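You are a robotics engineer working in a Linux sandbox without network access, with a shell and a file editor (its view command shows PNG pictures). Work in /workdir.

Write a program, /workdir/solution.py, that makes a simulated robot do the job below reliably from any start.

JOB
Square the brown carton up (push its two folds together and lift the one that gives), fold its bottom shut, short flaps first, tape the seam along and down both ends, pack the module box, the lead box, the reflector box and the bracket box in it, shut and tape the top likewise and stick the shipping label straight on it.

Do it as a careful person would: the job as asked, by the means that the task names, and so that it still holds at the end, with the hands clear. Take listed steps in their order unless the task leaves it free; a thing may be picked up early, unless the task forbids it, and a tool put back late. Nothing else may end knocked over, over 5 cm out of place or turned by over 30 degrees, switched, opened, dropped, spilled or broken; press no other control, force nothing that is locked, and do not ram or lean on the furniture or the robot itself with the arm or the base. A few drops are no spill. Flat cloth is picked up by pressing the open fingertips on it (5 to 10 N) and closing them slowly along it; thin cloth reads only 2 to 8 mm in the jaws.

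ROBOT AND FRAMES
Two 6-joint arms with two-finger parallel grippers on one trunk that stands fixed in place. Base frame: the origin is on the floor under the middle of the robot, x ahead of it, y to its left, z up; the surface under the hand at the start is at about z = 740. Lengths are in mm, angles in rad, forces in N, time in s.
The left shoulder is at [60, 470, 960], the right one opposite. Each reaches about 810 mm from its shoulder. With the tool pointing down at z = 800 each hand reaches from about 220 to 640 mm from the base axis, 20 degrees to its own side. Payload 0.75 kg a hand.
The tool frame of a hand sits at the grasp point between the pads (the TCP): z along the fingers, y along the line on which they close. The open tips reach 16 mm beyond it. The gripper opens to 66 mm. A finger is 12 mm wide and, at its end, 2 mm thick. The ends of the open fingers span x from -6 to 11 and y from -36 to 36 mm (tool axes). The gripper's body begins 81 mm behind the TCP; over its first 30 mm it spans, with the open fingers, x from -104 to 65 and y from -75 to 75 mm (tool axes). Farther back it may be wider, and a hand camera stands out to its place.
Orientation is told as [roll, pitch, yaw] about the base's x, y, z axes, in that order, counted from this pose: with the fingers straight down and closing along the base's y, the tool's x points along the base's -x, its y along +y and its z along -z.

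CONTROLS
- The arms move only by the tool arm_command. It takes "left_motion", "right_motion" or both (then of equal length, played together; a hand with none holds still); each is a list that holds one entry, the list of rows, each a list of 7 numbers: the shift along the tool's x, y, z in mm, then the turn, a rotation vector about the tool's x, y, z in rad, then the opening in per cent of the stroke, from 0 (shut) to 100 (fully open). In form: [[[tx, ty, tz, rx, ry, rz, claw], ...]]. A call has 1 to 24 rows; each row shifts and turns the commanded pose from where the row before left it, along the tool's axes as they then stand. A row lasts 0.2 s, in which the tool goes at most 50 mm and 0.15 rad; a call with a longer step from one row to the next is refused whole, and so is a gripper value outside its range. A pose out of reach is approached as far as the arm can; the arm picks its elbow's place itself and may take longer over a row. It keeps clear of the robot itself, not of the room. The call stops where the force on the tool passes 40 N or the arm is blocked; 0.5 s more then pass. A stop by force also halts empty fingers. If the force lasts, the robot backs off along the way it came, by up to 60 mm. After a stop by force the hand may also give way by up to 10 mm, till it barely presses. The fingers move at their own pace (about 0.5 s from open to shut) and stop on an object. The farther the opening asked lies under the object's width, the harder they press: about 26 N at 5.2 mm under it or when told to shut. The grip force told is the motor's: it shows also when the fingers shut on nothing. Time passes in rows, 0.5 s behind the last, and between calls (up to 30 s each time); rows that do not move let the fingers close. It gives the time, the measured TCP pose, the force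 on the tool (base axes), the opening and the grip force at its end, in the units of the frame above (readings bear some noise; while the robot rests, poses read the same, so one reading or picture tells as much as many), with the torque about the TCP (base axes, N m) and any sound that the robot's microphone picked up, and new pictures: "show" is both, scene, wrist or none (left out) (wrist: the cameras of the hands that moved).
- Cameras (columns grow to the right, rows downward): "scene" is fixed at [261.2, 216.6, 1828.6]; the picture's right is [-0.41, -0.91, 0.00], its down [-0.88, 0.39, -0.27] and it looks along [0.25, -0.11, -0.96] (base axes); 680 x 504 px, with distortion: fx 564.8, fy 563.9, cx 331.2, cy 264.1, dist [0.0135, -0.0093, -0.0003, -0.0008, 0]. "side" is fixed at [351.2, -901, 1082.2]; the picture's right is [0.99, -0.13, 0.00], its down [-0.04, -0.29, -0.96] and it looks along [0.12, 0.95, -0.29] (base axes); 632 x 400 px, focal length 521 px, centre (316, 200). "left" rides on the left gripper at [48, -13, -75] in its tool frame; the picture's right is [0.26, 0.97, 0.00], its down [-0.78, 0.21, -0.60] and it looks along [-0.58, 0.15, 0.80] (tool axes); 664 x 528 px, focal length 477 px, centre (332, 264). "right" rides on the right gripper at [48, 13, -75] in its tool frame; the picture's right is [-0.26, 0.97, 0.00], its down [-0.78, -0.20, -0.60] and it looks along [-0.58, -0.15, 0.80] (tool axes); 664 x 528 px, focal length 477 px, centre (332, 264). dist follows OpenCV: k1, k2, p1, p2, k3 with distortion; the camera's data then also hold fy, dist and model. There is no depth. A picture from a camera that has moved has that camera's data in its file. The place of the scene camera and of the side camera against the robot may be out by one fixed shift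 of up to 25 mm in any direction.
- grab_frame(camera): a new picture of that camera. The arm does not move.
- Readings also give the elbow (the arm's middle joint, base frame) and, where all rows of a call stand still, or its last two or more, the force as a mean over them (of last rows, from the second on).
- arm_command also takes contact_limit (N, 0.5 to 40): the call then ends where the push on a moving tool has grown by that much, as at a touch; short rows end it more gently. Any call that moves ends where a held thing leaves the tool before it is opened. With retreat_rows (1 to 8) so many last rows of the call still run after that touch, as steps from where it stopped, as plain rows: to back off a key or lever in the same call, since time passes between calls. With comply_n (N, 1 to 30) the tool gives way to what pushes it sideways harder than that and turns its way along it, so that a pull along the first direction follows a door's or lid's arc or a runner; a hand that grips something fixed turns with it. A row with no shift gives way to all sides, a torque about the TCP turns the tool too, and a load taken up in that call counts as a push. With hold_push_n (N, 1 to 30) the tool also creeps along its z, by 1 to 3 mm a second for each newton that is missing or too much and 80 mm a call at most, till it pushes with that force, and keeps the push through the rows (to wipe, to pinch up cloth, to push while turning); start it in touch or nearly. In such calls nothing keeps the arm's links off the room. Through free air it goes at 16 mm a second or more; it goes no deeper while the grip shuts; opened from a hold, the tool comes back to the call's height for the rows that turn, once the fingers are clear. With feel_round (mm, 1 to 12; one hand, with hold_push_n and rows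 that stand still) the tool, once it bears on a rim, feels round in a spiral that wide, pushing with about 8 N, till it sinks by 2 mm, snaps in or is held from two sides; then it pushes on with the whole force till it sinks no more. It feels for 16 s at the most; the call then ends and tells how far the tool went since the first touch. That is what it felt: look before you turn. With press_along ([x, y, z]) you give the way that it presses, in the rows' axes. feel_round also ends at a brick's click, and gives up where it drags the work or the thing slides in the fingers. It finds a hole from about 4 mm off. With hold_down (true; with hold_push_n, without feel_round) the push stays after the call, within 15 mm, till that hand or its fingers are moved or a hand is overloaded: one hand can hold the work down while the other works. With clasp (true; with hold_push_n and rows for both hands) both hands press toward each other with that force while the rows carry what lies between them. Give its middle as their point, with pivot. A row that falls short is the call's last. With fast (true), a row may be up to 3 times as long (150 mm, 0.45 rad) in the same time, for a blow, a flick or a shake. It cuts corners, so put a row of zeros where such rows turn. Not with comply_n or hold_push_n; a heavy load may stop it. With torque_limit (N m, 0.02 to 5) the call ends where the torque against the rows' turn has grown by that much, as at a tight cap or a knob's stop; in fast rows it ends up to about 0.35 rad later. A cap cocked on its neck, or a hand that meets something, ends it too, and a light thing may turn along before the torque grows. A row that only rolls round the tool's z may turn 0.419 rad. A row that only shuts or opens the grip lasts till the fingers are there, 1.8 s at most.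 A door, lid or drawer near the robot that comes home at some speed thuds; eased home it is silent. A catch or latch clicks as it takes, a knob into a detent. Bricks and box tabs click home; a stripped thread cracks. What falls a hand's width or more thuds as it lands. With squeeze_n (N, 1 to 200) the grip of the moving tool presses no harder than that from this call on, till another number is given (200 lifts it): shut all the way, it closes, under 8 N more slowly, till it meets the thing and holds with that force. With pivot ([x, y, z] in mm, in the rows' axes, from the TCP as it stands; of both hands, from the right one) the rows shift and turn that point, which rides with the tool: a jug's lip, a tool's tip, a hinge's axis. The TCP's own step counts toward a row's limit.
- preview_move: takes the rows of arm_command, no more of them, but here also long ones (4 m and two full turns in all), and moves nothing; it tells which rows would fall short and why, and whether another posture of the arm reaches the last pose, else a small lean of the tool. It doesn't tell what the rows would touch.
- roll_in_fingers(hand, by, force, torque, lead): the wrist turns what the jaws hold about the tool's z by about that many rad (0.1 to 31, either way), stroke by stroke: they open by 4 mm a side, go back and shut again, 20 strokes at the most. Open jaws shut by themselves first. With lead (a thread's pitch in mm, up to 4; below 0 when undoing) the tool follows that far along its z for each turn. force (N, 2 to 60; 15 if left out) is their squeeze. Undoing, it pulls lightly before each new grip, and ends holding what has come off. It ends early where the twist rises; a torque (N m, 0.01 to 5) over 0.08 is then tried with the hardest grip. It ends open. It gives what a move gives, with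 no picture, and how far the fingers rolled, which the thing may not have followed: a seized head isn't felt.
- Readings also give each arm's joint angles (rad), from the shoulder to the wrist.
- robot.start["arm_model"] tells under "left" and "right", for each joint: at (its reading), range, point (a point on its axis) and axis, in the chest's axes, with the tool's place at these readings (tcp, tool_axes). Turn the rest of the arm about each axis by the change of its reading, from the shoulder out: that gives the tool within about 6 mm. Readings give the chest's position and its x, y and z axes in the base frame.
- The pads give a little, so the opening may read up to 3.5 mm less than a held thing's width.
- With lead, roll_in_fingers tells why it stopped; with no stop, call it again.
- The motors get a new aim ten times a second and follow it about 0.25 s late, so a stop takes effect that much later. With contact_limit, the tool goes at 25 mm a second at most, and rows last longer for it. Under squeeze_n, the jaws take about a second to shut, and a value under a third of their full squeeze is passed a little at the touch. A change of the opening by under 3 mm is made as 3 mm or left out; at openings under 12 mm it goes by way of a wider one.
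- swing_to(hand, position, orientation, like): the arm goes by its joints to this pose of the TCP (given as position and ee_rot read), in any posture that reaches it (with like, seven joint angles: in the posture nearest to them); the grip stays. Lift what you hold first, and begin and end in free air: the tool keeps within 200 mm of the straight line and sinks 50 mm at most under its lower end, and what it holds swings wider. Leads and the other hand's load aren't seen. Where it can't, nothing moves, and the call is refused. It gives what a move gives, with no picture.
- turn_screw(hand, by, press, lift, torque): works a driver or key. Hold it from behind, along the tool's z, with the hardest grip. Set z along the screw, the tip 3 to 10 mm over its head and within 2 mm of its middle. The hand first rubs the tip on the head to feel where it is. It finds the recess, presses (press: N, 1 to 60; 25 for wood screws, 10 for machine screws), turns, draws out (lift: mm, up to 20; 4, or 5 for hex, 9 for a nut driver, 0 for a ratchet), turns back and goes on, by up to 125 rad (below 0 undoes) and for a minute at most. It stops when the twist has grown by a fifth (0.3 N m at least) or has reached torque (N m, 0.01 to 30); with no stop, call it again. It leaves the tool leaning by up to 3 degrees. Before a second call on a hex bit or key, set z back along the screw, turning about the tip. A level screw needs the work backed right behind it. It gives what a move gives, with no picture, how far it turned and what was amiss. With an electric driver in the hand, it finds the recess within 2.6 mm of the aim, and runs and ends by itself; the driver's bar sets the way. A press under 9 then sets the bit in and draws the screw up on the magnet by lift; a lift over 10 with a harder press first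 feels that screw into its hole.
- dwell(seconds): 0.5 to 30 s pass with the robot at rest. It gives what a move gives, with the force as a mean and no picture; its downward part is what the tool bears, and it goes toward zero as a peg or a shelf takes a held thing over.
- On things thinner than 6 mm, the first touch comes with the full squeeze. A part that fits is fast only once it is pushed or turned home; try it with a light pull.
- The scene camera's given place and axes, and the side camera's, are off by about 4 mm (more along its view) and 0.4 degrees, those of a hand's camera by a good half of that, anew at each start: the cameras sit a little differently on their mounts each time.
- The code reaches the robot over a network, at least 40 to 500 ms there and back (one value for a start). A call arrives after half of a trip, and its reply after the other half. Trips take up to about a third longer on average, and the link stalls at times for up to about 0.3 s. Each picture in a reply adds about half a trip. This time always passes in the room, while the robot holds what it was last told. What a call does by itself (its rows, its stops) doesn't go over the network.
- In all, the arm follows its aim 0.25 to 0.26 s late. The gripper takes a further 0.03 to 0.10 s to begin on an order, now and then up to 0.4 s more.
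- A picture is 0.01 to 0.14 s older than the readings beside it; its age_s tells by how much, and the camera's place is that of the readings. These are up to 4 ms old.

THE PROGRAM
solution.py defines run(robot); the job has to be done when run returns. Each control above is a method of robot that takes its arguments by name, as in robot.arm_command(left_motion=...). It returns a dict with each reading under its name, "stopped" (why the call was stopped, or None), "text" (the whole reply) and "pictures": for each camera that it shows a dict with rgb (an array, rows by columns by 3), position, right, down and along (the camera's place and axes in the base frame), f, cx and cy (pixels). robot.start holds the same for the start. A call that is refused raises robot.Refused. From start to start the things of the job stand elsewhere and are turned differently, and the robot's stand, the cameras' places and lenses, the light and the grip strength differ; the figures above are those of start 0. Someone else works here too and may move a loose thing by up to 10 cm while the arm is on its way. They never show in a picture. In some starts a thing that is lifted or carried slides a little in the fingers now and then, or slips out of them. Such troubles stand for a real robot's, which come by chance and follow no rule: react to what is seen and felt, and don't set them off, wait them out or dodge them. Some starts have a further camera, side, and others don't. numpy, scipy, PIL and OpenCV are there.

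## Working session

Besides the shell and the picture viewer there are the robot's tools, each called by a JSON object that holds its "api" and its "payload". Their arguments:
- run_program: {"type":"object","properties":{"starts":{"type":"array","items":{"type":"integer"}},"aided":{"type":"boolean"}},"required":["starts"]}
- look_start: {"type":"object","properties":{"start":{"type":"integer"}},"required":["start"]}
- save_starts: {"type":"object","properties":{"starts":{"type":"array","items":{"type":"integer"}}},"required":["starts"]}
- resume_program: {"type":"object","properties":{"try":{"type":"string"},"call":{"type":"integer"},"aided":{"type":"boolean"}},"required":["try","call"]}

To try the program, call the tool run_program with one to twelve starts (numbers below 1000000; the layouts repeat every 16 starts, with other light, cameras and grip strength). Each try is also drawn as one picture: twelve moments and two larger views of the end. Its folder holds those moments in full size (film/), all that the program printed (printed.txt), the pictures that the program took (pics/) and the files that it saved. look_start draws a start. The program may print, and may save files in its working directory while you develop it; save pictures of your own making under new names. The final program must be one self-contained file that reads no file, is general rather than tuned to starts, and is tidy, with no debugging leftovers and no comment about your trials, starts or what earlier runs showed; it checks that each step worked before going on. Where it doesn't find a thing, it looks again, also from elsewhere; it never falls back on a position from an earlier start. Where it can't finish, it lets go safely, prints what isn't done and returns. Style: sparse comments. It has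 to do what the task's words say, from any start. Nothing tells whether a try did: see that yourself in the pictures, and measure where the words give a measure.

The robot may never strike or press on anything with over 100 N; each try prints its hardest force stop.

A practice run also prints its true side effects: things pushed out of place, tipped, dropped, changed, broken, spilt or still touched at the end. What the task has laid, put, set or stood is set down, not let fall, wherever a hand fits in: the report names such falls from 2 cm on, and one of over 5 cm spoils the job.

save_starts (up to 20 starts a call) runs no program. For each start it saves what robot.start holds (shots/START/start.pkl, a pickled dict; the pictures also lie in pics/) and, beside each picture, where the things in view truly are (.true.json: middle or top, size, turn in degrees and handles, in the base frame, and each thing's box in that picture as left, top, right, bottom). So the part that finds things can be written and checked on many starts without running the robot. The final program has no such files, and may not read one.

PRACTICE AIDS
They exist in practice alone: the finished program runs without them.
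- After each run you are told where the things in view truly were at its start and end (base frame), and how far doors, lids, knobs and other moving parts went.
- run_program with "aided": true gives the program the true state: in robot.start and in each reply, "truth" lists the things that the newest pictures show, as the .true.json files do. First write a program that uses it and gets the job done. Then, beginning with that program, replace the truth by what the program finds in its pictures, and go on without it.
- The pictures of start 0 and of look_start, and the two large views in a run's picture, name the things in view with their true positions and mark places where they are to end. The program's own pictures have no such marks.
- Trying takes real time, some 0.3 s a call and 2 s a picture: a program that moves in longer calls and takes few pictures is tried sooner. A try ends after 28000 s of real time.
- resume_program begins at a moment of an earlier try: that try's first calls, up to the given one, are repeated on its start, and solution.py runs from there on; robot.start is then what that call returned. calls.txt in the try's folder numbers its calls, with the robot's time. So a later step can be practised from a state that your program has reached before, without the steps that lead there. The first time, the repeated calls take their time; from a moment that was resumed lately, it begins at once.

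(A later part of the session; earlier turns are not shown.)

```bash
cd /workdir && cat src/e_zhandle.py src/h_tape.py src/k_run.py
```

```text
# ---------------------------------------------------------------- handling loose things

GUN_HOLD = pose((-39, -18, -3), stance(0, 0, 180))
GUN_OPENING = 46.0
GUN_POINTS = surface(gun_solids(pose()))


def holds_for(size):
    """Tool poses in a box's frame, with the fingers on two sides near its top, and their costs."""
    found = []
    for turn in (0, 90, 180, 270):
        if size[1 - turn // 90 % 2] < STROKE - 5:
            for pitch in (0, 15, -15, 30, -30, 42, -42):
                R = rot_z(rad(turn)) @ rot_y(rad(pitch)) @ DOWN
                found.append((abs(pitch) / 50, tip_at((0, 0, size[2] / 2 - min(15 + abs(pitch) / 10, size[2] - 7)), R)))
    return found


def width_in(size, hold):
    return np.abs(hold[:3, 1]) @ size


def reaching(T):
    return [T @ pose((0, 0, -70)), T, shifted(T, 50 * EZ)]


def grasps_for(job, name, solids):
    """The ways in which a hand can take a box, with their costs."""
    found = []
    for arm in job.rig.arms:
        for cost, hold in holds_for(job.sizes[name]):
            try:
                cost, _, posture = rate(arm, [(cost, reaching(job.places[name] @ hold), None)], OPEN_HAND, solids + [TOP], 10)
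                found.append((cost, (arm, hold, posture)))
            except Failed:
                continue
    return found


def way_down(T):
    return [T, T] + line(T, shifted(T, 50 * EZ), 8), STROKE


def take_box(job, name, arm, hold, posture):
    rig, before = job.rig, job.places[name]
    job.go(arm, posture, STROKE)
    rig.settle(arm)
    if not job.sight(rig.look(arm), name, 0.35):
        job.doubt(name, before)
    check(apart(before, job.places[name])[0] < 15, f"the {name} was moved")
    grasp = min((job.places[name] @ pose(R=rot_z(yaw)) @ hold for yaw in (0, np.pi)), key=lambda T: apart(T, arm.goal())[1])
    rig.move(arm, grasp @ pose((0, 0, -28)), step=12)
    rig.settle(arm, within=1.0)
    if job.still_there(rig.look(arm), name)[0] < 0.7:
        job.doubt(name, job.places[name])
    rig.move(arm, grasp, step=5, contact_limit=20)
    check(arm.miss() @ grasp[:3, 2] > -8, f"a finger has come down on the {name}")
    if abs(rig.grip(arm, 0) - width_in(job.sizes[name], hold) + 1) > 4:
        rig.grip(arm, STROKE)
        del job.places[name]
        raise Failed(f"the fingers have not met the {name}")
    job.take_up(arm, name, hold)
    job.way_back[arm] = way_down(grasp @ inv(hold))
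    rig.move(arm, shifted(grasp, 50 * EZ), step=8)
    job.check_grip(arm)


def pinch_gun(job, grasp, posture):
    rig, arm = job.rig, job.rig.right
    job.go(arm, posture, GUN_OPENING)
    job.glance()
    rig.move(arm, grasp @ pose((0, 0, -35)), step=15)
    rig.settle(arm)
    rig.move(arm, grasp, step=7)
    if not 17 < rig.grip(arm, 0) < 28:
        rig.grip(arm, GUN_OPENING)
        rig.move(arm, reaching(grasp)[0])
        raise Failed("the fingers have not met the gun's handle")


def plan_slide(job, carton, target):
    """The right hand's way to slide the gun over the table to this place."""
    here, solids = job.places["tape gun"], job.solids("tape gun") + [carton.bulk()]
    check(room(line(here, target, 15), GUN_POINTS, solids) > min(8.0, room([here], GUN_POINTS, solids) - 2), "the gun's way is barred")
    ways = [reaching(here @ hold)[:2] + reaching(target @ hold)[1::-1] for hold in (GUN_HOLD, GUN_HOLD @ pose(R=rot_z(np.pi)))]
    return rate(job.rig.right, [(0, way, way) for way in ways], np.vstack([BODY, finger_points(GUN_OPENING)]), solids, 10)


def slide_gun(job, target):
    rig, arm = job.rig, job.rig.right
    _, way, posture = plan_slide(job, job.carton, target)
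    pinch_gun(job, way[1], posture)
    job.places["tape gun"] = target
    rig.move(arm, way[2], step=6, turn=0.04)
    rig.grip(arm, GUN_OPENING)
    rig.move(arm, way[3], step=12)


def plan_aside(job, name, focus):
    """A place for a loose thing away from the focus, and the work that takes it there."""
    here, points = job.places[name], surface(job.body(name, pose()))
    solids = job.solids(name) + [job.carton.bulk()]
    if name == "tape gun":
        def plan(T):
            return plan_slide(job, job.carton, T)[0], (T, lambda: slide_gun(job, T))

        places = [job.gun_home] + [planar(x, y, 0, here[2, 3]) for x in (470, 500, 440) for y in range(-270, -481, -30)]
    else:
        arm, hold, posture = cheapest(lambda grasp: (0, grasp), grasps_for(job, name, solids))

        def carry(T):
            take_box(job, name, arm, hold, posture)
            job.way_back[arm] = way_down(T)
            job.put_back(arm)

        def plan(T):
            return rate(arm, [(0, reaching(T @ hold), None)], OPEN_HAND, solids + [TOP])[0], (T, lambda: carry(T))

        places = [planar(x, arm.side * y, heading(here) + rad(turn), here[2, 3]) for x in np.arange(max(300, job.edge + 40), 540, 30)
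                  for y in range(280, 601, 40) for turn in (0, 45, -45, 90)]
    candidates = []
    for T in places:
        x, y, _ = apply(T, points).T
        spare = room([T], points, solids)
        if spare > 20 and x.min() > job.edge - 30 * (name == "tape gun") + 15 and job.span[0] + 20 < y.min() and y.max() < job.span[1] - 20:
            candidates.append((3 * max(0.0, 1 - room([T], points, focus) / 280) + 3 * max(0.0, 1 - spare / 70) ** 2
                               + abs(T[0, 3] - 430) / 250 + apart(here, T)[1] / 4, T))
    return cheapest(plan, candidates)


def with_room(job, plan, easy=np.inf, about=None):
    """Gives plan(job), whose first item is its cost. Where that fails or is not easy, things near the carton,
    or near the thing that it is about, are first put aside."""
    def trial(names):
        places, works = dict(job.places), []
        try:
            for name in names:
                job.places[name], work = plan_aside(job, name, [middle])
                works.append(work)
            found = plan(job)
            return max(found[0] - easy, 0.0), (found, names, works)
        finally:
            job.places = places

    middle = job.body(about, job.places[about])[0] if about else job.carton.bulk()
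    near = sorted((name for name in job.loose if name in job.places and name not in ("label", about)),
                  key=lambda name: distances(job.body(name, job.places[name]), middle.points(40)).min())
    near.sort(key=lambda name: name == "tape gun")
    found, names, works = cheapest(trial, [(0.7 * n, names) for n in range(4) for names in combinations(near, n)])
    for name, work in zip(names, works):
        work()
    if names:
        job.survey(wanted=names)
    return plan(job) if names else found


# ---------------------------------------------------------------- taping

END = LENGTH / 2 + CARD_THICK
TAPING_AZIMUTHS = (-28, -36, -20, -44)


def stretch(*keys):
    """Rows from key to key; each key ends with the number of rows that lead to it."""
    return [keys[0][:-1]] + [row for a, b in zip(keys, keys[1:]) for row in np.linspace(a[:-1], b[:-1], b[-1] + 1)[1:]]


# The roller's track: along the seam, over the carton's top, the gun's pitch, the shares of the hand's lead and of its push
# on an end wall, and the push down.
TO_FAR_END = stretch((END + 36, 30, 100, 0, 0, 0, 0), (END + 30, -48, 128, 0, 0, 0, 7), (END + 14, -48, 130, 0, 0, 0, 3))
UP_THE_END = stretch((END + 12, -48, 130, 1, 1, 0, 0), (END + 12, -9, 130, 1, 1, 0, 7))
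OFF_THE_END = stretch((END + 12, -9, 130, 1, 1, 0, 0), (END + 12, -9, 130, 0.2, 0.55, 0, 5), (END + 15, -2, 128, 0, 0, 0, 3),
                      (END + 14, 42, 103, 0, 0, 0, 7))
ONTO_THE_TOP = stretch((END + 8, 42, 100, 0, 0, 0, 0), (END - 16, 38, 84, 0, 0, 0, 6), (END - 16, 18, 81, 0, 0, 0, 5),
                       (END - 16, 13, 81, 0, 0, 9, 4))
FIRST_HALF = stretch((END - 22, 11, 83, 0, 0, 10, 0), (END - 40, 11, 88, 0, 0, 10, 3), (0, 11, 88, 0, 0, 10, 12))
SECOND_HALF = stretch((-5, 11, 88, 0, 0, 10, 0), (-END + 20, 11, 86, 0, 0, 10, 14), (-END + 3, 11, 86, 0, 0, 9, 6),
                      (-END + 3, 20, 86, 0, 0, 0, 3), (-END - 12, 24, 60, 0, 0, 0, 6), (-END - 24, 12, 30, 0, 0, 0, 7),
                      (-END - 22, -13, 20, 0, 0, 0, 4), (-END - 14, -13, 20, 0, 0, 0, 2))
DOWN_THE_END = stretch((-END - 12, -13, 20, -1, -1, 0, 0), (-END - 12, -46, 32, -1, -1, 0, 6))
CUT = stretch((-END - 12, -46, 32, -1, -1, 0, 0), (-END - 12, -46, 32, -0.2, -0.55, 0, 5), (-END - 20, -42, 37, 0, 0, 0, 3),
              (-END - 26, -5, 55, 0, 0, 0, 6), (-END - 45, 30, 76, 0, 0, 0, 6), (-END - 85, 50, 85, 0, 0, 0, 5))
# How far the fingers stand open when the handle is levered round in them by so many degrees.
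PRY_ANGLES = np.arange(0.0, 40)
PRY_WIDTHS = 21.8 / np.cos(rad(PRY_ANGLES)) + 12 * np.tan(rad(PRY_ANGLES))


def gun_axes(azimuth, pitch):
    return rot_z(rad(azimuth)) @ rot_x(np.pi / 2) @ rot_z(-rad(pitch))


def gun_at(carton, s, z, pitch, lead=0.0):
    """The gun's pose with its roller at s along the seam and z over the shut flaps, turned on about the grip by the lead."""
    grip = GUN_HOLD[:3, 3]
    return carton.top() @ pose((s, 0, z), gun_axes(0, pitch)) @ pose(grip - ROLLER, rot_z(-rad(lead))) @ pose(-grip)


def track_of(carton, hold):
    steps = (TO_FAR_END + UP_THE_END + OFF_THE_END + FIRST_HALF + SECOND_HALF + DOWN_THE_END + CUT)[::4] + CUT[-1:]
    return [gun_at(carton, *step[:3], 22 * step[3]) @ hold for step in steps]


def outreach(arm, poses):
    """How far out from the shoulder the wrist gets; far out, the shoulder cannot lift the gun."""
    return max(np.linalg.norm((apply(T, (0, 0, -HAND)) - arm.shoulder)[:2]) for T in poses)


def plan_track(job, carton, hold, spare=0.0):
    arm, poses = job.rig.right, track_of(carton, hold)
    points = np.vstack([BODY, apply(inv(hold), GUN_POINTS)])
    cost, _, posture = rate(arm, [(0, poses, None)], points, job.solids("tape gun") + [PLATE], 25, bend=-1)
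    reach = outreach(arm, poses)
    check(reach < 535 - spare, "the seam is too far for the tape gun")
    return cost + max(0.0, reach - 490) / 20, posture


def raising(lying, azimuth, slide):
    """The gun's way from lying to hanging nose down. While it is flat, the table bears its nose, which slides back."""
    nose = ROLLER - GUN_LEVEL * EZ
    first = lying @ pose(nose)
    last, way = pose(first[:3, 3] - slide * lying[:3, 0], gun_axes(azimuth, 70)), []
    for t in np.linspace(0, 1, 33):
        T = blend(first, last, t) @ pose(-nose)
        lift = TABLE - apply(T, GUN_POINTS)[:, 2].min() - 2 + 500 * max(0, t - 0.8)
        way.append(shifted(T, lift * EZ))
    return way


def plan_gun(job, carton, spare=0.0):
    """The right hand's way with the gun. It takes the handle aslant, so that the wrist need not flip afterwards."""
    options, lying, grip = [], job.places["tape gun"], GUN_HOLD[:3, 3]
    for slant, turn, slide in product((11, 15), (-20, 0, -40, 20), (70, 130, 190)):
        first = lying @ pose(grip + EZ, rot_x(rad(slant))) @ pose(-grip)
        way = [T @ GUN_HOLD for T in [first] + raising(first, np.degrees(heading(lying)) + turn, slide)]
        cost = (slant - 11) / 8 + abs(turn + 20) / 60 + slide / 400 + max(0.0, outreach(job.rig.right, way[8:]) - 440) / 40
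        options.append((cost, reaching(way[0])[:2] + way[1::4], way))
    points = np.vstack([BODY, finger_points(GUN_OPENING), apply(inv(GUN_HOLD), GUN_POINTS)])
    return rate(job.rig.right, options, points, job.solids("tape gun") + [carton.bulk(spare)], 20, bend=-1)


def straddle(carton, R, fold, out=0.0):
    """Open fingertips on both long flaps, one on each side of the seam, and their opening."""
    _, y, z = apply(inv(carton.place) @ carton.flap(0, fold), (-CARD_THICK / 2, 0, 56))
    return carton.place @ tip_at((-75, 0, z + out + 6 * abs(R[2, 0])), R), 2 * y


def plan_straddle(job, carton):
    axes = [(abs(tilt - 35) / 20 + roll / 900, stance(0, tilt, roll)) for tilt in (35, 25, 45) for roll in (0, 180)]
    options = [(cost, [straddle(carton, R, *key)[0] for key in ((50, 45), (90, 0))], R) for cost, R in axes]
    return rate(job.rig.left, options, OPEN_HAND, job.solids())


def plan_steady(job, carton):
    """The left fingertips on the flap beside the seam, out of the gun's way."""
    options = []
    for azimuth in (-90, -75, -60):
        for s in (0, -30):
            poses = [carton.place @ touch(vec(s, 58, carton.level + CARD_THICK / 2), EZ, stance(azimuth, 40, 180), out)
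                     for out in (50, 0)]
            options.append(((90 + azimuth) / 60 - s / 100, poses, poses[1]))
    return rate(job.rig.left, options, SHUT_HAND, job.solids())


def taping_cost(job, carton, spare=1.0):
    """How hard it is to tape the carton at this place; with spare, it may also end up a little off it."""
    shut = carton.facing_away().but(short=90.0, long=50.0)
    check(abs(azimuth_of(shut.place[:3, 0]) + 32) < 23 - 5 * spare, "the seam lies askew for the tape gun")
    cost = plan_track(job, shut, GUN_HOLD, 8 * spare)[0] + plan_straddle(job, shut)[0] + plan_steady(job, shut)[0]
    plan_gun(job, shut, 9 * spare)
    return cost


def take_gun(job):
    arm, lying = job.rig.right, job.places["tape gun"]
    _, way, posture = plan_gun(job, job.carton)
    pinch_gun(job, way[0], posture)
    hold = inv(pose((4.5, -2, 1.5), rot_y(rad(1.5)))) @ GUN_HOLD
    job.take_up(arm, "tape gun", hold)
    job.way_back[arm] = [lying] + [T @ inv(hold) for T in way[1:]], GUN_OPENING
    job.rig.play({arm: way[1:]})
    job.check_grip(arm)


def return_gun(job):
    """Slides the gun back to where it belongs if it has been moved from there."""
    def astray():
        job.survey(wanted=["tape gun"])
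        distance, turn = apart(job.places["tape gun"], job.gun_home)
        return distance > 25 or turn > rad(14)

    if astray():
        arrange(job, lambda carton: plan_slide(job, carton, job.gun_home)[0], (-40, -20, -60, 0), 60)
        slide_gun(job, job.gun_home)
        check(not astray(), "the tape gun is not back in its place")


def sight_roller(job, loose_end=True):
    """Sees with the left camera where the roller hangs, and corrects the hold for the gun's twist."""
    rig, arm = job.rig, job.rig.right
    rig.settle(arm, within=3)
    job.check_grip(arm)
    hold, view = job.held[arm][1], rig.look(rig.left)
    gun = arm.place() @ inv(hold)
    facing = pose(apply(gun, ROLLER), np.column_stack([EZ, gun[:3, 2], np.cross(EZ, gun[:3, 2])]))
    leeway = 40.0 * loose_end
    tape = view.flatten(facing, np.arange(-22 - leeway, 11 + leeway), np.arange(-106.0, 107), np.float32(view.tinted(12, 48, 0.5)))
    shape = np.full((33, 73), -0.4, np.float32)
    shape[:10], shape[10:, 12:-12] = -1.2 * loose_end, 1
    score = cv2.matchTemplate(tape, shape, cv2.TM_CCORR) / (shape > 0).sum()
    up, aside = np.unravel_index(score.argmax(), score.shape) - vec(leeway, 70)
    twist = pose(GUN_HOLD[:3, 3], rot_y(-aside / (ROLLER - GUN_HOLD[:3, 3])[0])) @ pose(-GUN_HOLD[:3, 3])
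    if score.max() > 0.55:
        job.take_up(arm, "tape gun", inv(twist) @ hold)
    check(score.max() > 0.55 and abs(up) < 18 and apart(job.held[arm][1], GUN_HOLD)[1] < rad(12), "the gun has slid in the fingers")


def roll_along(job, steps, lead=0.0, push=0.0, rise=0.0, shift=0.0):
    arm, carton = job.rig.right, job.carton
    hold = job.held[arm][1]
    job.rig.play({arm: [gun_at(carton, s + shift, z + rise * abs(share), pitch, lead * share) @ hold for s, z, pitch, share, *_ in steps]},
                 loads={arm: [[(carton.place[:3, :3] @ (push * share, 0, down), apply(inv(hold), ROLLER))]
                              for *_, share, down in steps]})


def pry_of(arm):
    return np.interp(arm.width, PRY_WIDTHS, PRY_ANGLES)


def roller_at(job, way=0):
    """Where the roller is over the carton's top; way tells which way round the handle may be levered."""
    arm, grip = job.rig.right, GUN_HOLD[:3, 3]
    gun = arm.place() @ inv(job.held[arm][1]) @ pose(grip, rot_z(rad(way * pry_of(arm))))
    return apply(inv(job.carton.top()) @ gun, ROLLER - grip)


def press_wall(job, step, within, harder=0, lead=0.0, push=0.0, rise=0.0):
    """Presses the roller on an end wall at the step's height. That levers the fingers open, which gauges the push;
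    the hand turns on by the same angle, its lead. Gives the lead, the push and the rise that it takes."""
    arm, last, firm = job.rig.right, -np.inf, False
    enough = np.interp(arm.squeeze, (21, 33), (13, 5)) + harder
    for _ in range(14):
        pried, (s, _, z) = pry_of(arm), roller_at(job, step[3])
        check(abs(s) > END - 4, "the roller has not met the end of the carton")
        firm, low = firm or pried > enough or push > 13 + harder / 2, step[1] - z
        if firm and abs(low) < within:
            break
        if not firm:
            if pried < last + 2.5 and (push or abs(low) < 6):
                push += 1.5 + 1.5 * (not push)
            rise, lead, last = rise - 1.6 * (pried + 1 - lead), pried + 1, pried
        rise = np.clip(rise + 0.6 * low, -30, 30)
        roll_along(job, [step], lead, push, rise)
    return lead, push, rise


def lift_off(rig, arm):
    arm.load = []
    rig.move(arm, arm.goal() @ pose((0, 0, -15)), step=5)
    rig.move(arm, arm.goal() @ pose((0, 0, -40)))


def press_flaps(job):
    """Holds both long flaps down with the left fingertips."""
    rig, arm, carton = job.rig, job.rig.left, job.carton
    _, R, posture = plan_straddle(job, carton)
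    job.go(arm, posture, STROKE)
    job.glance()
    steps = [(50, out) for out in (32, 20, 10, 0)] + [(fold, 0) for fold in (*range(53, 91, 3), 90, 90)]
    poses, openings = zip(*(straddle(carton, R, *step) for step in steps))
    rig.play({arm: poses}, {arm: openings}, {arm: [[(np.interp(fold, [53, 90], [0, 14]) * EZ, TIP)] for fold, _ in steps]})
    arm.load = [(14 * EZ, TIP)]
    check(abs(arm.miss()[2]) < 7, "the long flaps do not lie down")
    job.carton = carton.but(long=90.0)


def start_strip(job):
    """Rolls the tape up the far end, where it is heard to come off the roll. Tells how far out that end was felt."""
    rig, arm = job.rig, job.rig.right
    job.go(arm, plan_track(job, job.carton, job.held[arm][1])[1])
    for harder in (0, 4, 8):
        sight_roller(job)
        rig.heard = ""
        roll_along(job, TO_FAR_END)
        pressing = press_wall(job, UP_THE_END[0], 12, harder)
        roll_along(job, UP_THE_END, *pressing)
        pressing = press_wall(job, UP_THE_END[-1], 4, harder, *pressing)
        stuck, out = "rip" in rig.heard, roller_at(job, 1)[0] - UP_THE_END[-1][0]
        rig.heard = ""
        roll_along(job, OFF_THE_END[:None if stuck else 8], *pressing)
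        if stuck:
            return out
        rig.move(arm, *(gun_at(job.carton, *step[:3]) @ job.held[arm][1] for step in TO_FAR_END[7::-7]), step=15)
    raise Failed("the tape does not take on the carton")


def land_roller(job, out):
    """Sets the roller on the top just behind the edge, and corrects the hold for the gun's creep along its handle."""
    arm = job.rig.right
    sight_roller(job, loose_end=False)
    for farther in (0, 8):
        roll_along(job, ONTO_THE_TOP, shift=min(out, 0) - farther)
        z = roller_at(job)[2]
        if z > -2 and pry_of(arm) < 8:
            return job.take_up(arm, "tape gun", pose((11 - z, 0, 0)) @ job.held[arm][1])
        roll_along(job, OFF_THE_END[8:])
    raise Failed("the roller has not got on to the carton")


def finish_strip(job):
    """Rolls the tape down the near end, again and harder if it is not heard to take, and cuts it.
    Tells whether it has stayed in one piece."""
    rig, whole = job.rig, True
    for harder in (0, 4, 8):
        whole, rig.heard = whole and "snap" not in rig.heard, ""
        pressing = press_wall(job, DOWN_THE_END[0], 7, harder)
        whole = whole and "snap" not in rig.heard
        roll_along(job, DOWN_THE_END, *pressing)
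        pressing = press_wall(job, DOWN_THE_END[-1], 8, harder, *pressing)
        if "rip" in rig.heard or harder == 8:
            break
        roll_along(job, CUT[:8] + stretch((*CUT[8], 0), (*SECOND_HALF[-3], 5), (*SECOND_HALF[-1], 2)), *pressing)
    roll_along(job, CUT, *pressing)
    return whole


def steady_carton(job):
    """Shifts the left hand from the seam to the flap beside it."""
    rig, arm = job.rig, job.rig.left
    lift_off(rig, arm)
    _, steady, posture = plan_steady(job, job.carton)
    job.go(arm, posture, 0)
    rig.move(arm, shifted(steady, 8 * EZ), step=12)
    rig.move(arm, steady, step=3)
    arm.load = [(14 * EZ, TIP)]
    rig.play({arm: [steady] * 2})


def withdraw_gun(job):
    """Takes the gun back over the carton, leaning it so that the wrist keeps off its dead point."""
    arm, (s, _, z) = job.rig.right, roller_at(job)
    out = np.copysign(max(abs(s), (END + 50) * (z < 0)), s)
    job.rig.move(arm, *(job.carton.top() @ pose((s, 0, z), rot_x(rad(tilt)) @ gun_axes(0, 85)) @ pose(-ROLLER) @ job.held[arm][1]
                        for s, z, tilt in ((out, z + 5, 0), (out, 75, 12), (END, 75, 12))), step=18)


def lay_tape(job):
    """One strip up the far end, along the seam and down the near end. Tells whether it has stayed in one piece."""
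    rig = job.rig
    left, right = rig.arms
    press_flaps(job)
    try:
        land_roller(job, start_strip(job))
        roll_along(job, FIRST_HALF)
        steady_carton(job)
        roll_along(job, SECOND_HALF)
        return finish_strip(job)
    finally:
        if right in job.held:
            withdraw_gun(job)
        lift_off(rig, left)
        job.carton.long = 50.0


def tape_on(view, frame, lengths):
    """For each length along the frame's x, whether tape lies there: it is more saturated than the card or, in glare, lighter."""
    found, red = [], view.rgb[..., 0]
    for image, times in ((view.colours()[1], 1.22), (red - view.rgb[..., 1], 1.35), (red, 1.15)):
        strip, beside = (np.median(view.flatten(frame, lengths, ys, image), axis=1)
                         for ys in (np.arange(-9.0, 10, 2), np.r_[-58:-43:2.0, 44:59:2.0]))
        found.append(strip > times * np.median(beside))
    return np.any(found, axis=0)


def seam_taped(job):
    """The share of the upper seam that has tape on it."""
    return tape_on(job.rig.look(), job.carton.top(), np.arange(-102.0, 103, 3)).mean()


def tape_holds(job):
    """Looks at the seam and at both ends."""
    rig, top = job.rig, job.carton.facing_away().top()
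    if seam_taped(job) < 0.9:
        return False
    for arm, end in ((rig.left, top @ pose(R=rot_z(np.pi))), (rig.right, top)):
        down = end @ pose((END, 0, 0), rot_y(np.pi / 2))
        inward = azimuth_of(-end[:3, 0])
        directions = [(inward - turn, tilt) for turn in (40, 20, 55, 0, -25) for tilt in (55, 42, 68)]
        if tape_on(job.peek(arm, apply(down, (30, 0, 0)), directions, 230), down, np.arange(8.0, 33, 2)).mean() < 0.9:
            return False
    return True


def tape_seam(job):
    rig = job.rig
    if rig.right in job.held:
        job.put_back(rig.right)
    job.survey(*(job.carton.but(long=fold) for fold in (50.0, 90.0)), free=("long",), wanted=["tape gun"])
    if job.carton.long < 41:
        fold_long_flaps(job)
        job.survey(free=("long",))
    try:
        taping_cost(job, job.carton, 0)
    except Failed:
        arrange(job, lambda carton: taping_cost(job, carton), TAPING_AZIMUTHS)
    job.carton = job.carton.facing_away()
    take_gun(job)
    whole = lay_tape(job)
    job.put_back(rig.right)
    job.survey(*(job.carton.but(long=fold) for fold in (50.0, 90.0)), free=("long",))
    check(whole and tape_holds(job), "the tape does not run along the seam and down both ends")
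    job.carton.long = 90.0


# ---------------------------------------------------------------- the whole job

def back_off(job):
    """Takes each hand away from what it may be touching."""
    rig = job.rig
    for arm in rig.arms:
        if arm in job.held and job.held[arm][0] != "label" and arm.width < 12:
            job.let_go(arm)
        arm.load = arm.load[:1] * (arm in job.held)
        here, solids = arm.place(), job.solids() + [job.carton.bulk()] if job.board is not None else []
        if room([here], np.vstack([OPEN_HAND, arm.carried]), solids + [TOP]) < 25:
            for back, up in ((45, 45), (45, 10), (20, 40), (15, 0)):
                try:
                    rig.move(arm, here @ pose((0, 0, -back / 3)), shifted(here @ pose((0, 0, -back)), up * EZ), step=8)
                    break
                except (Failed, rig.robot.Refused):
                    continue


def attempt(job, step, *arguments, tries=4):
    for left in range(tries, 0, -1):
        try:
            return step(job, *arguments)
        except Exception as trouble:
            print(f"{step.__name__.replace('_', ' ')}: {trouble}")
            back_off(job)
            if left == 1:
                raise


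def stand_back(job):
    """Leaves both hands empty and clear."""
    for arm in job.rig.arms:
        try:
            if arm in job.held:
                job.put_back(arm)
            if job.board is not None:
                job.park(arm)
        except Exception as trouble:
            print(f"standing back: {trouble}")


STEPS = [("finding the things", [(calibrate,), (take_stock,)]),
         ("squaring the carton", [(open_flat,), (stand_up,), (make_square,)]),
         ("shutting the bottom", [(fold_short_flaps,), (fold_long_flaps,)]),
         ("taping the bottom", [(tape_seam,)]),
         ("packing", [(turn_over,), (spread_flaps,), (pack, "module box"), (shove_module,),
                      (pack, "lead box"), (pack, "reflector box"), (pack, "bracket box")]),
         ("shutting the top", [(fold_short_flaps,), (fold_long_flaps,)]),
         ("taping the top", [(tape_seam,)]),
         ("labelling", [(stick_label,)]),
         ("putting the tape gun back", [(return_gun,)])]


def run(robot):
    job = Job(Rig(robot))
    for n, (_, steps) in enumerate(STEPS):
        try:
            for step in steps:
                attempt(job, *step)
        except Exception:
            print("Not done:", ", ".join(name for name, _ in STEPS[n:]))
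            break
    stand_back(job)
```

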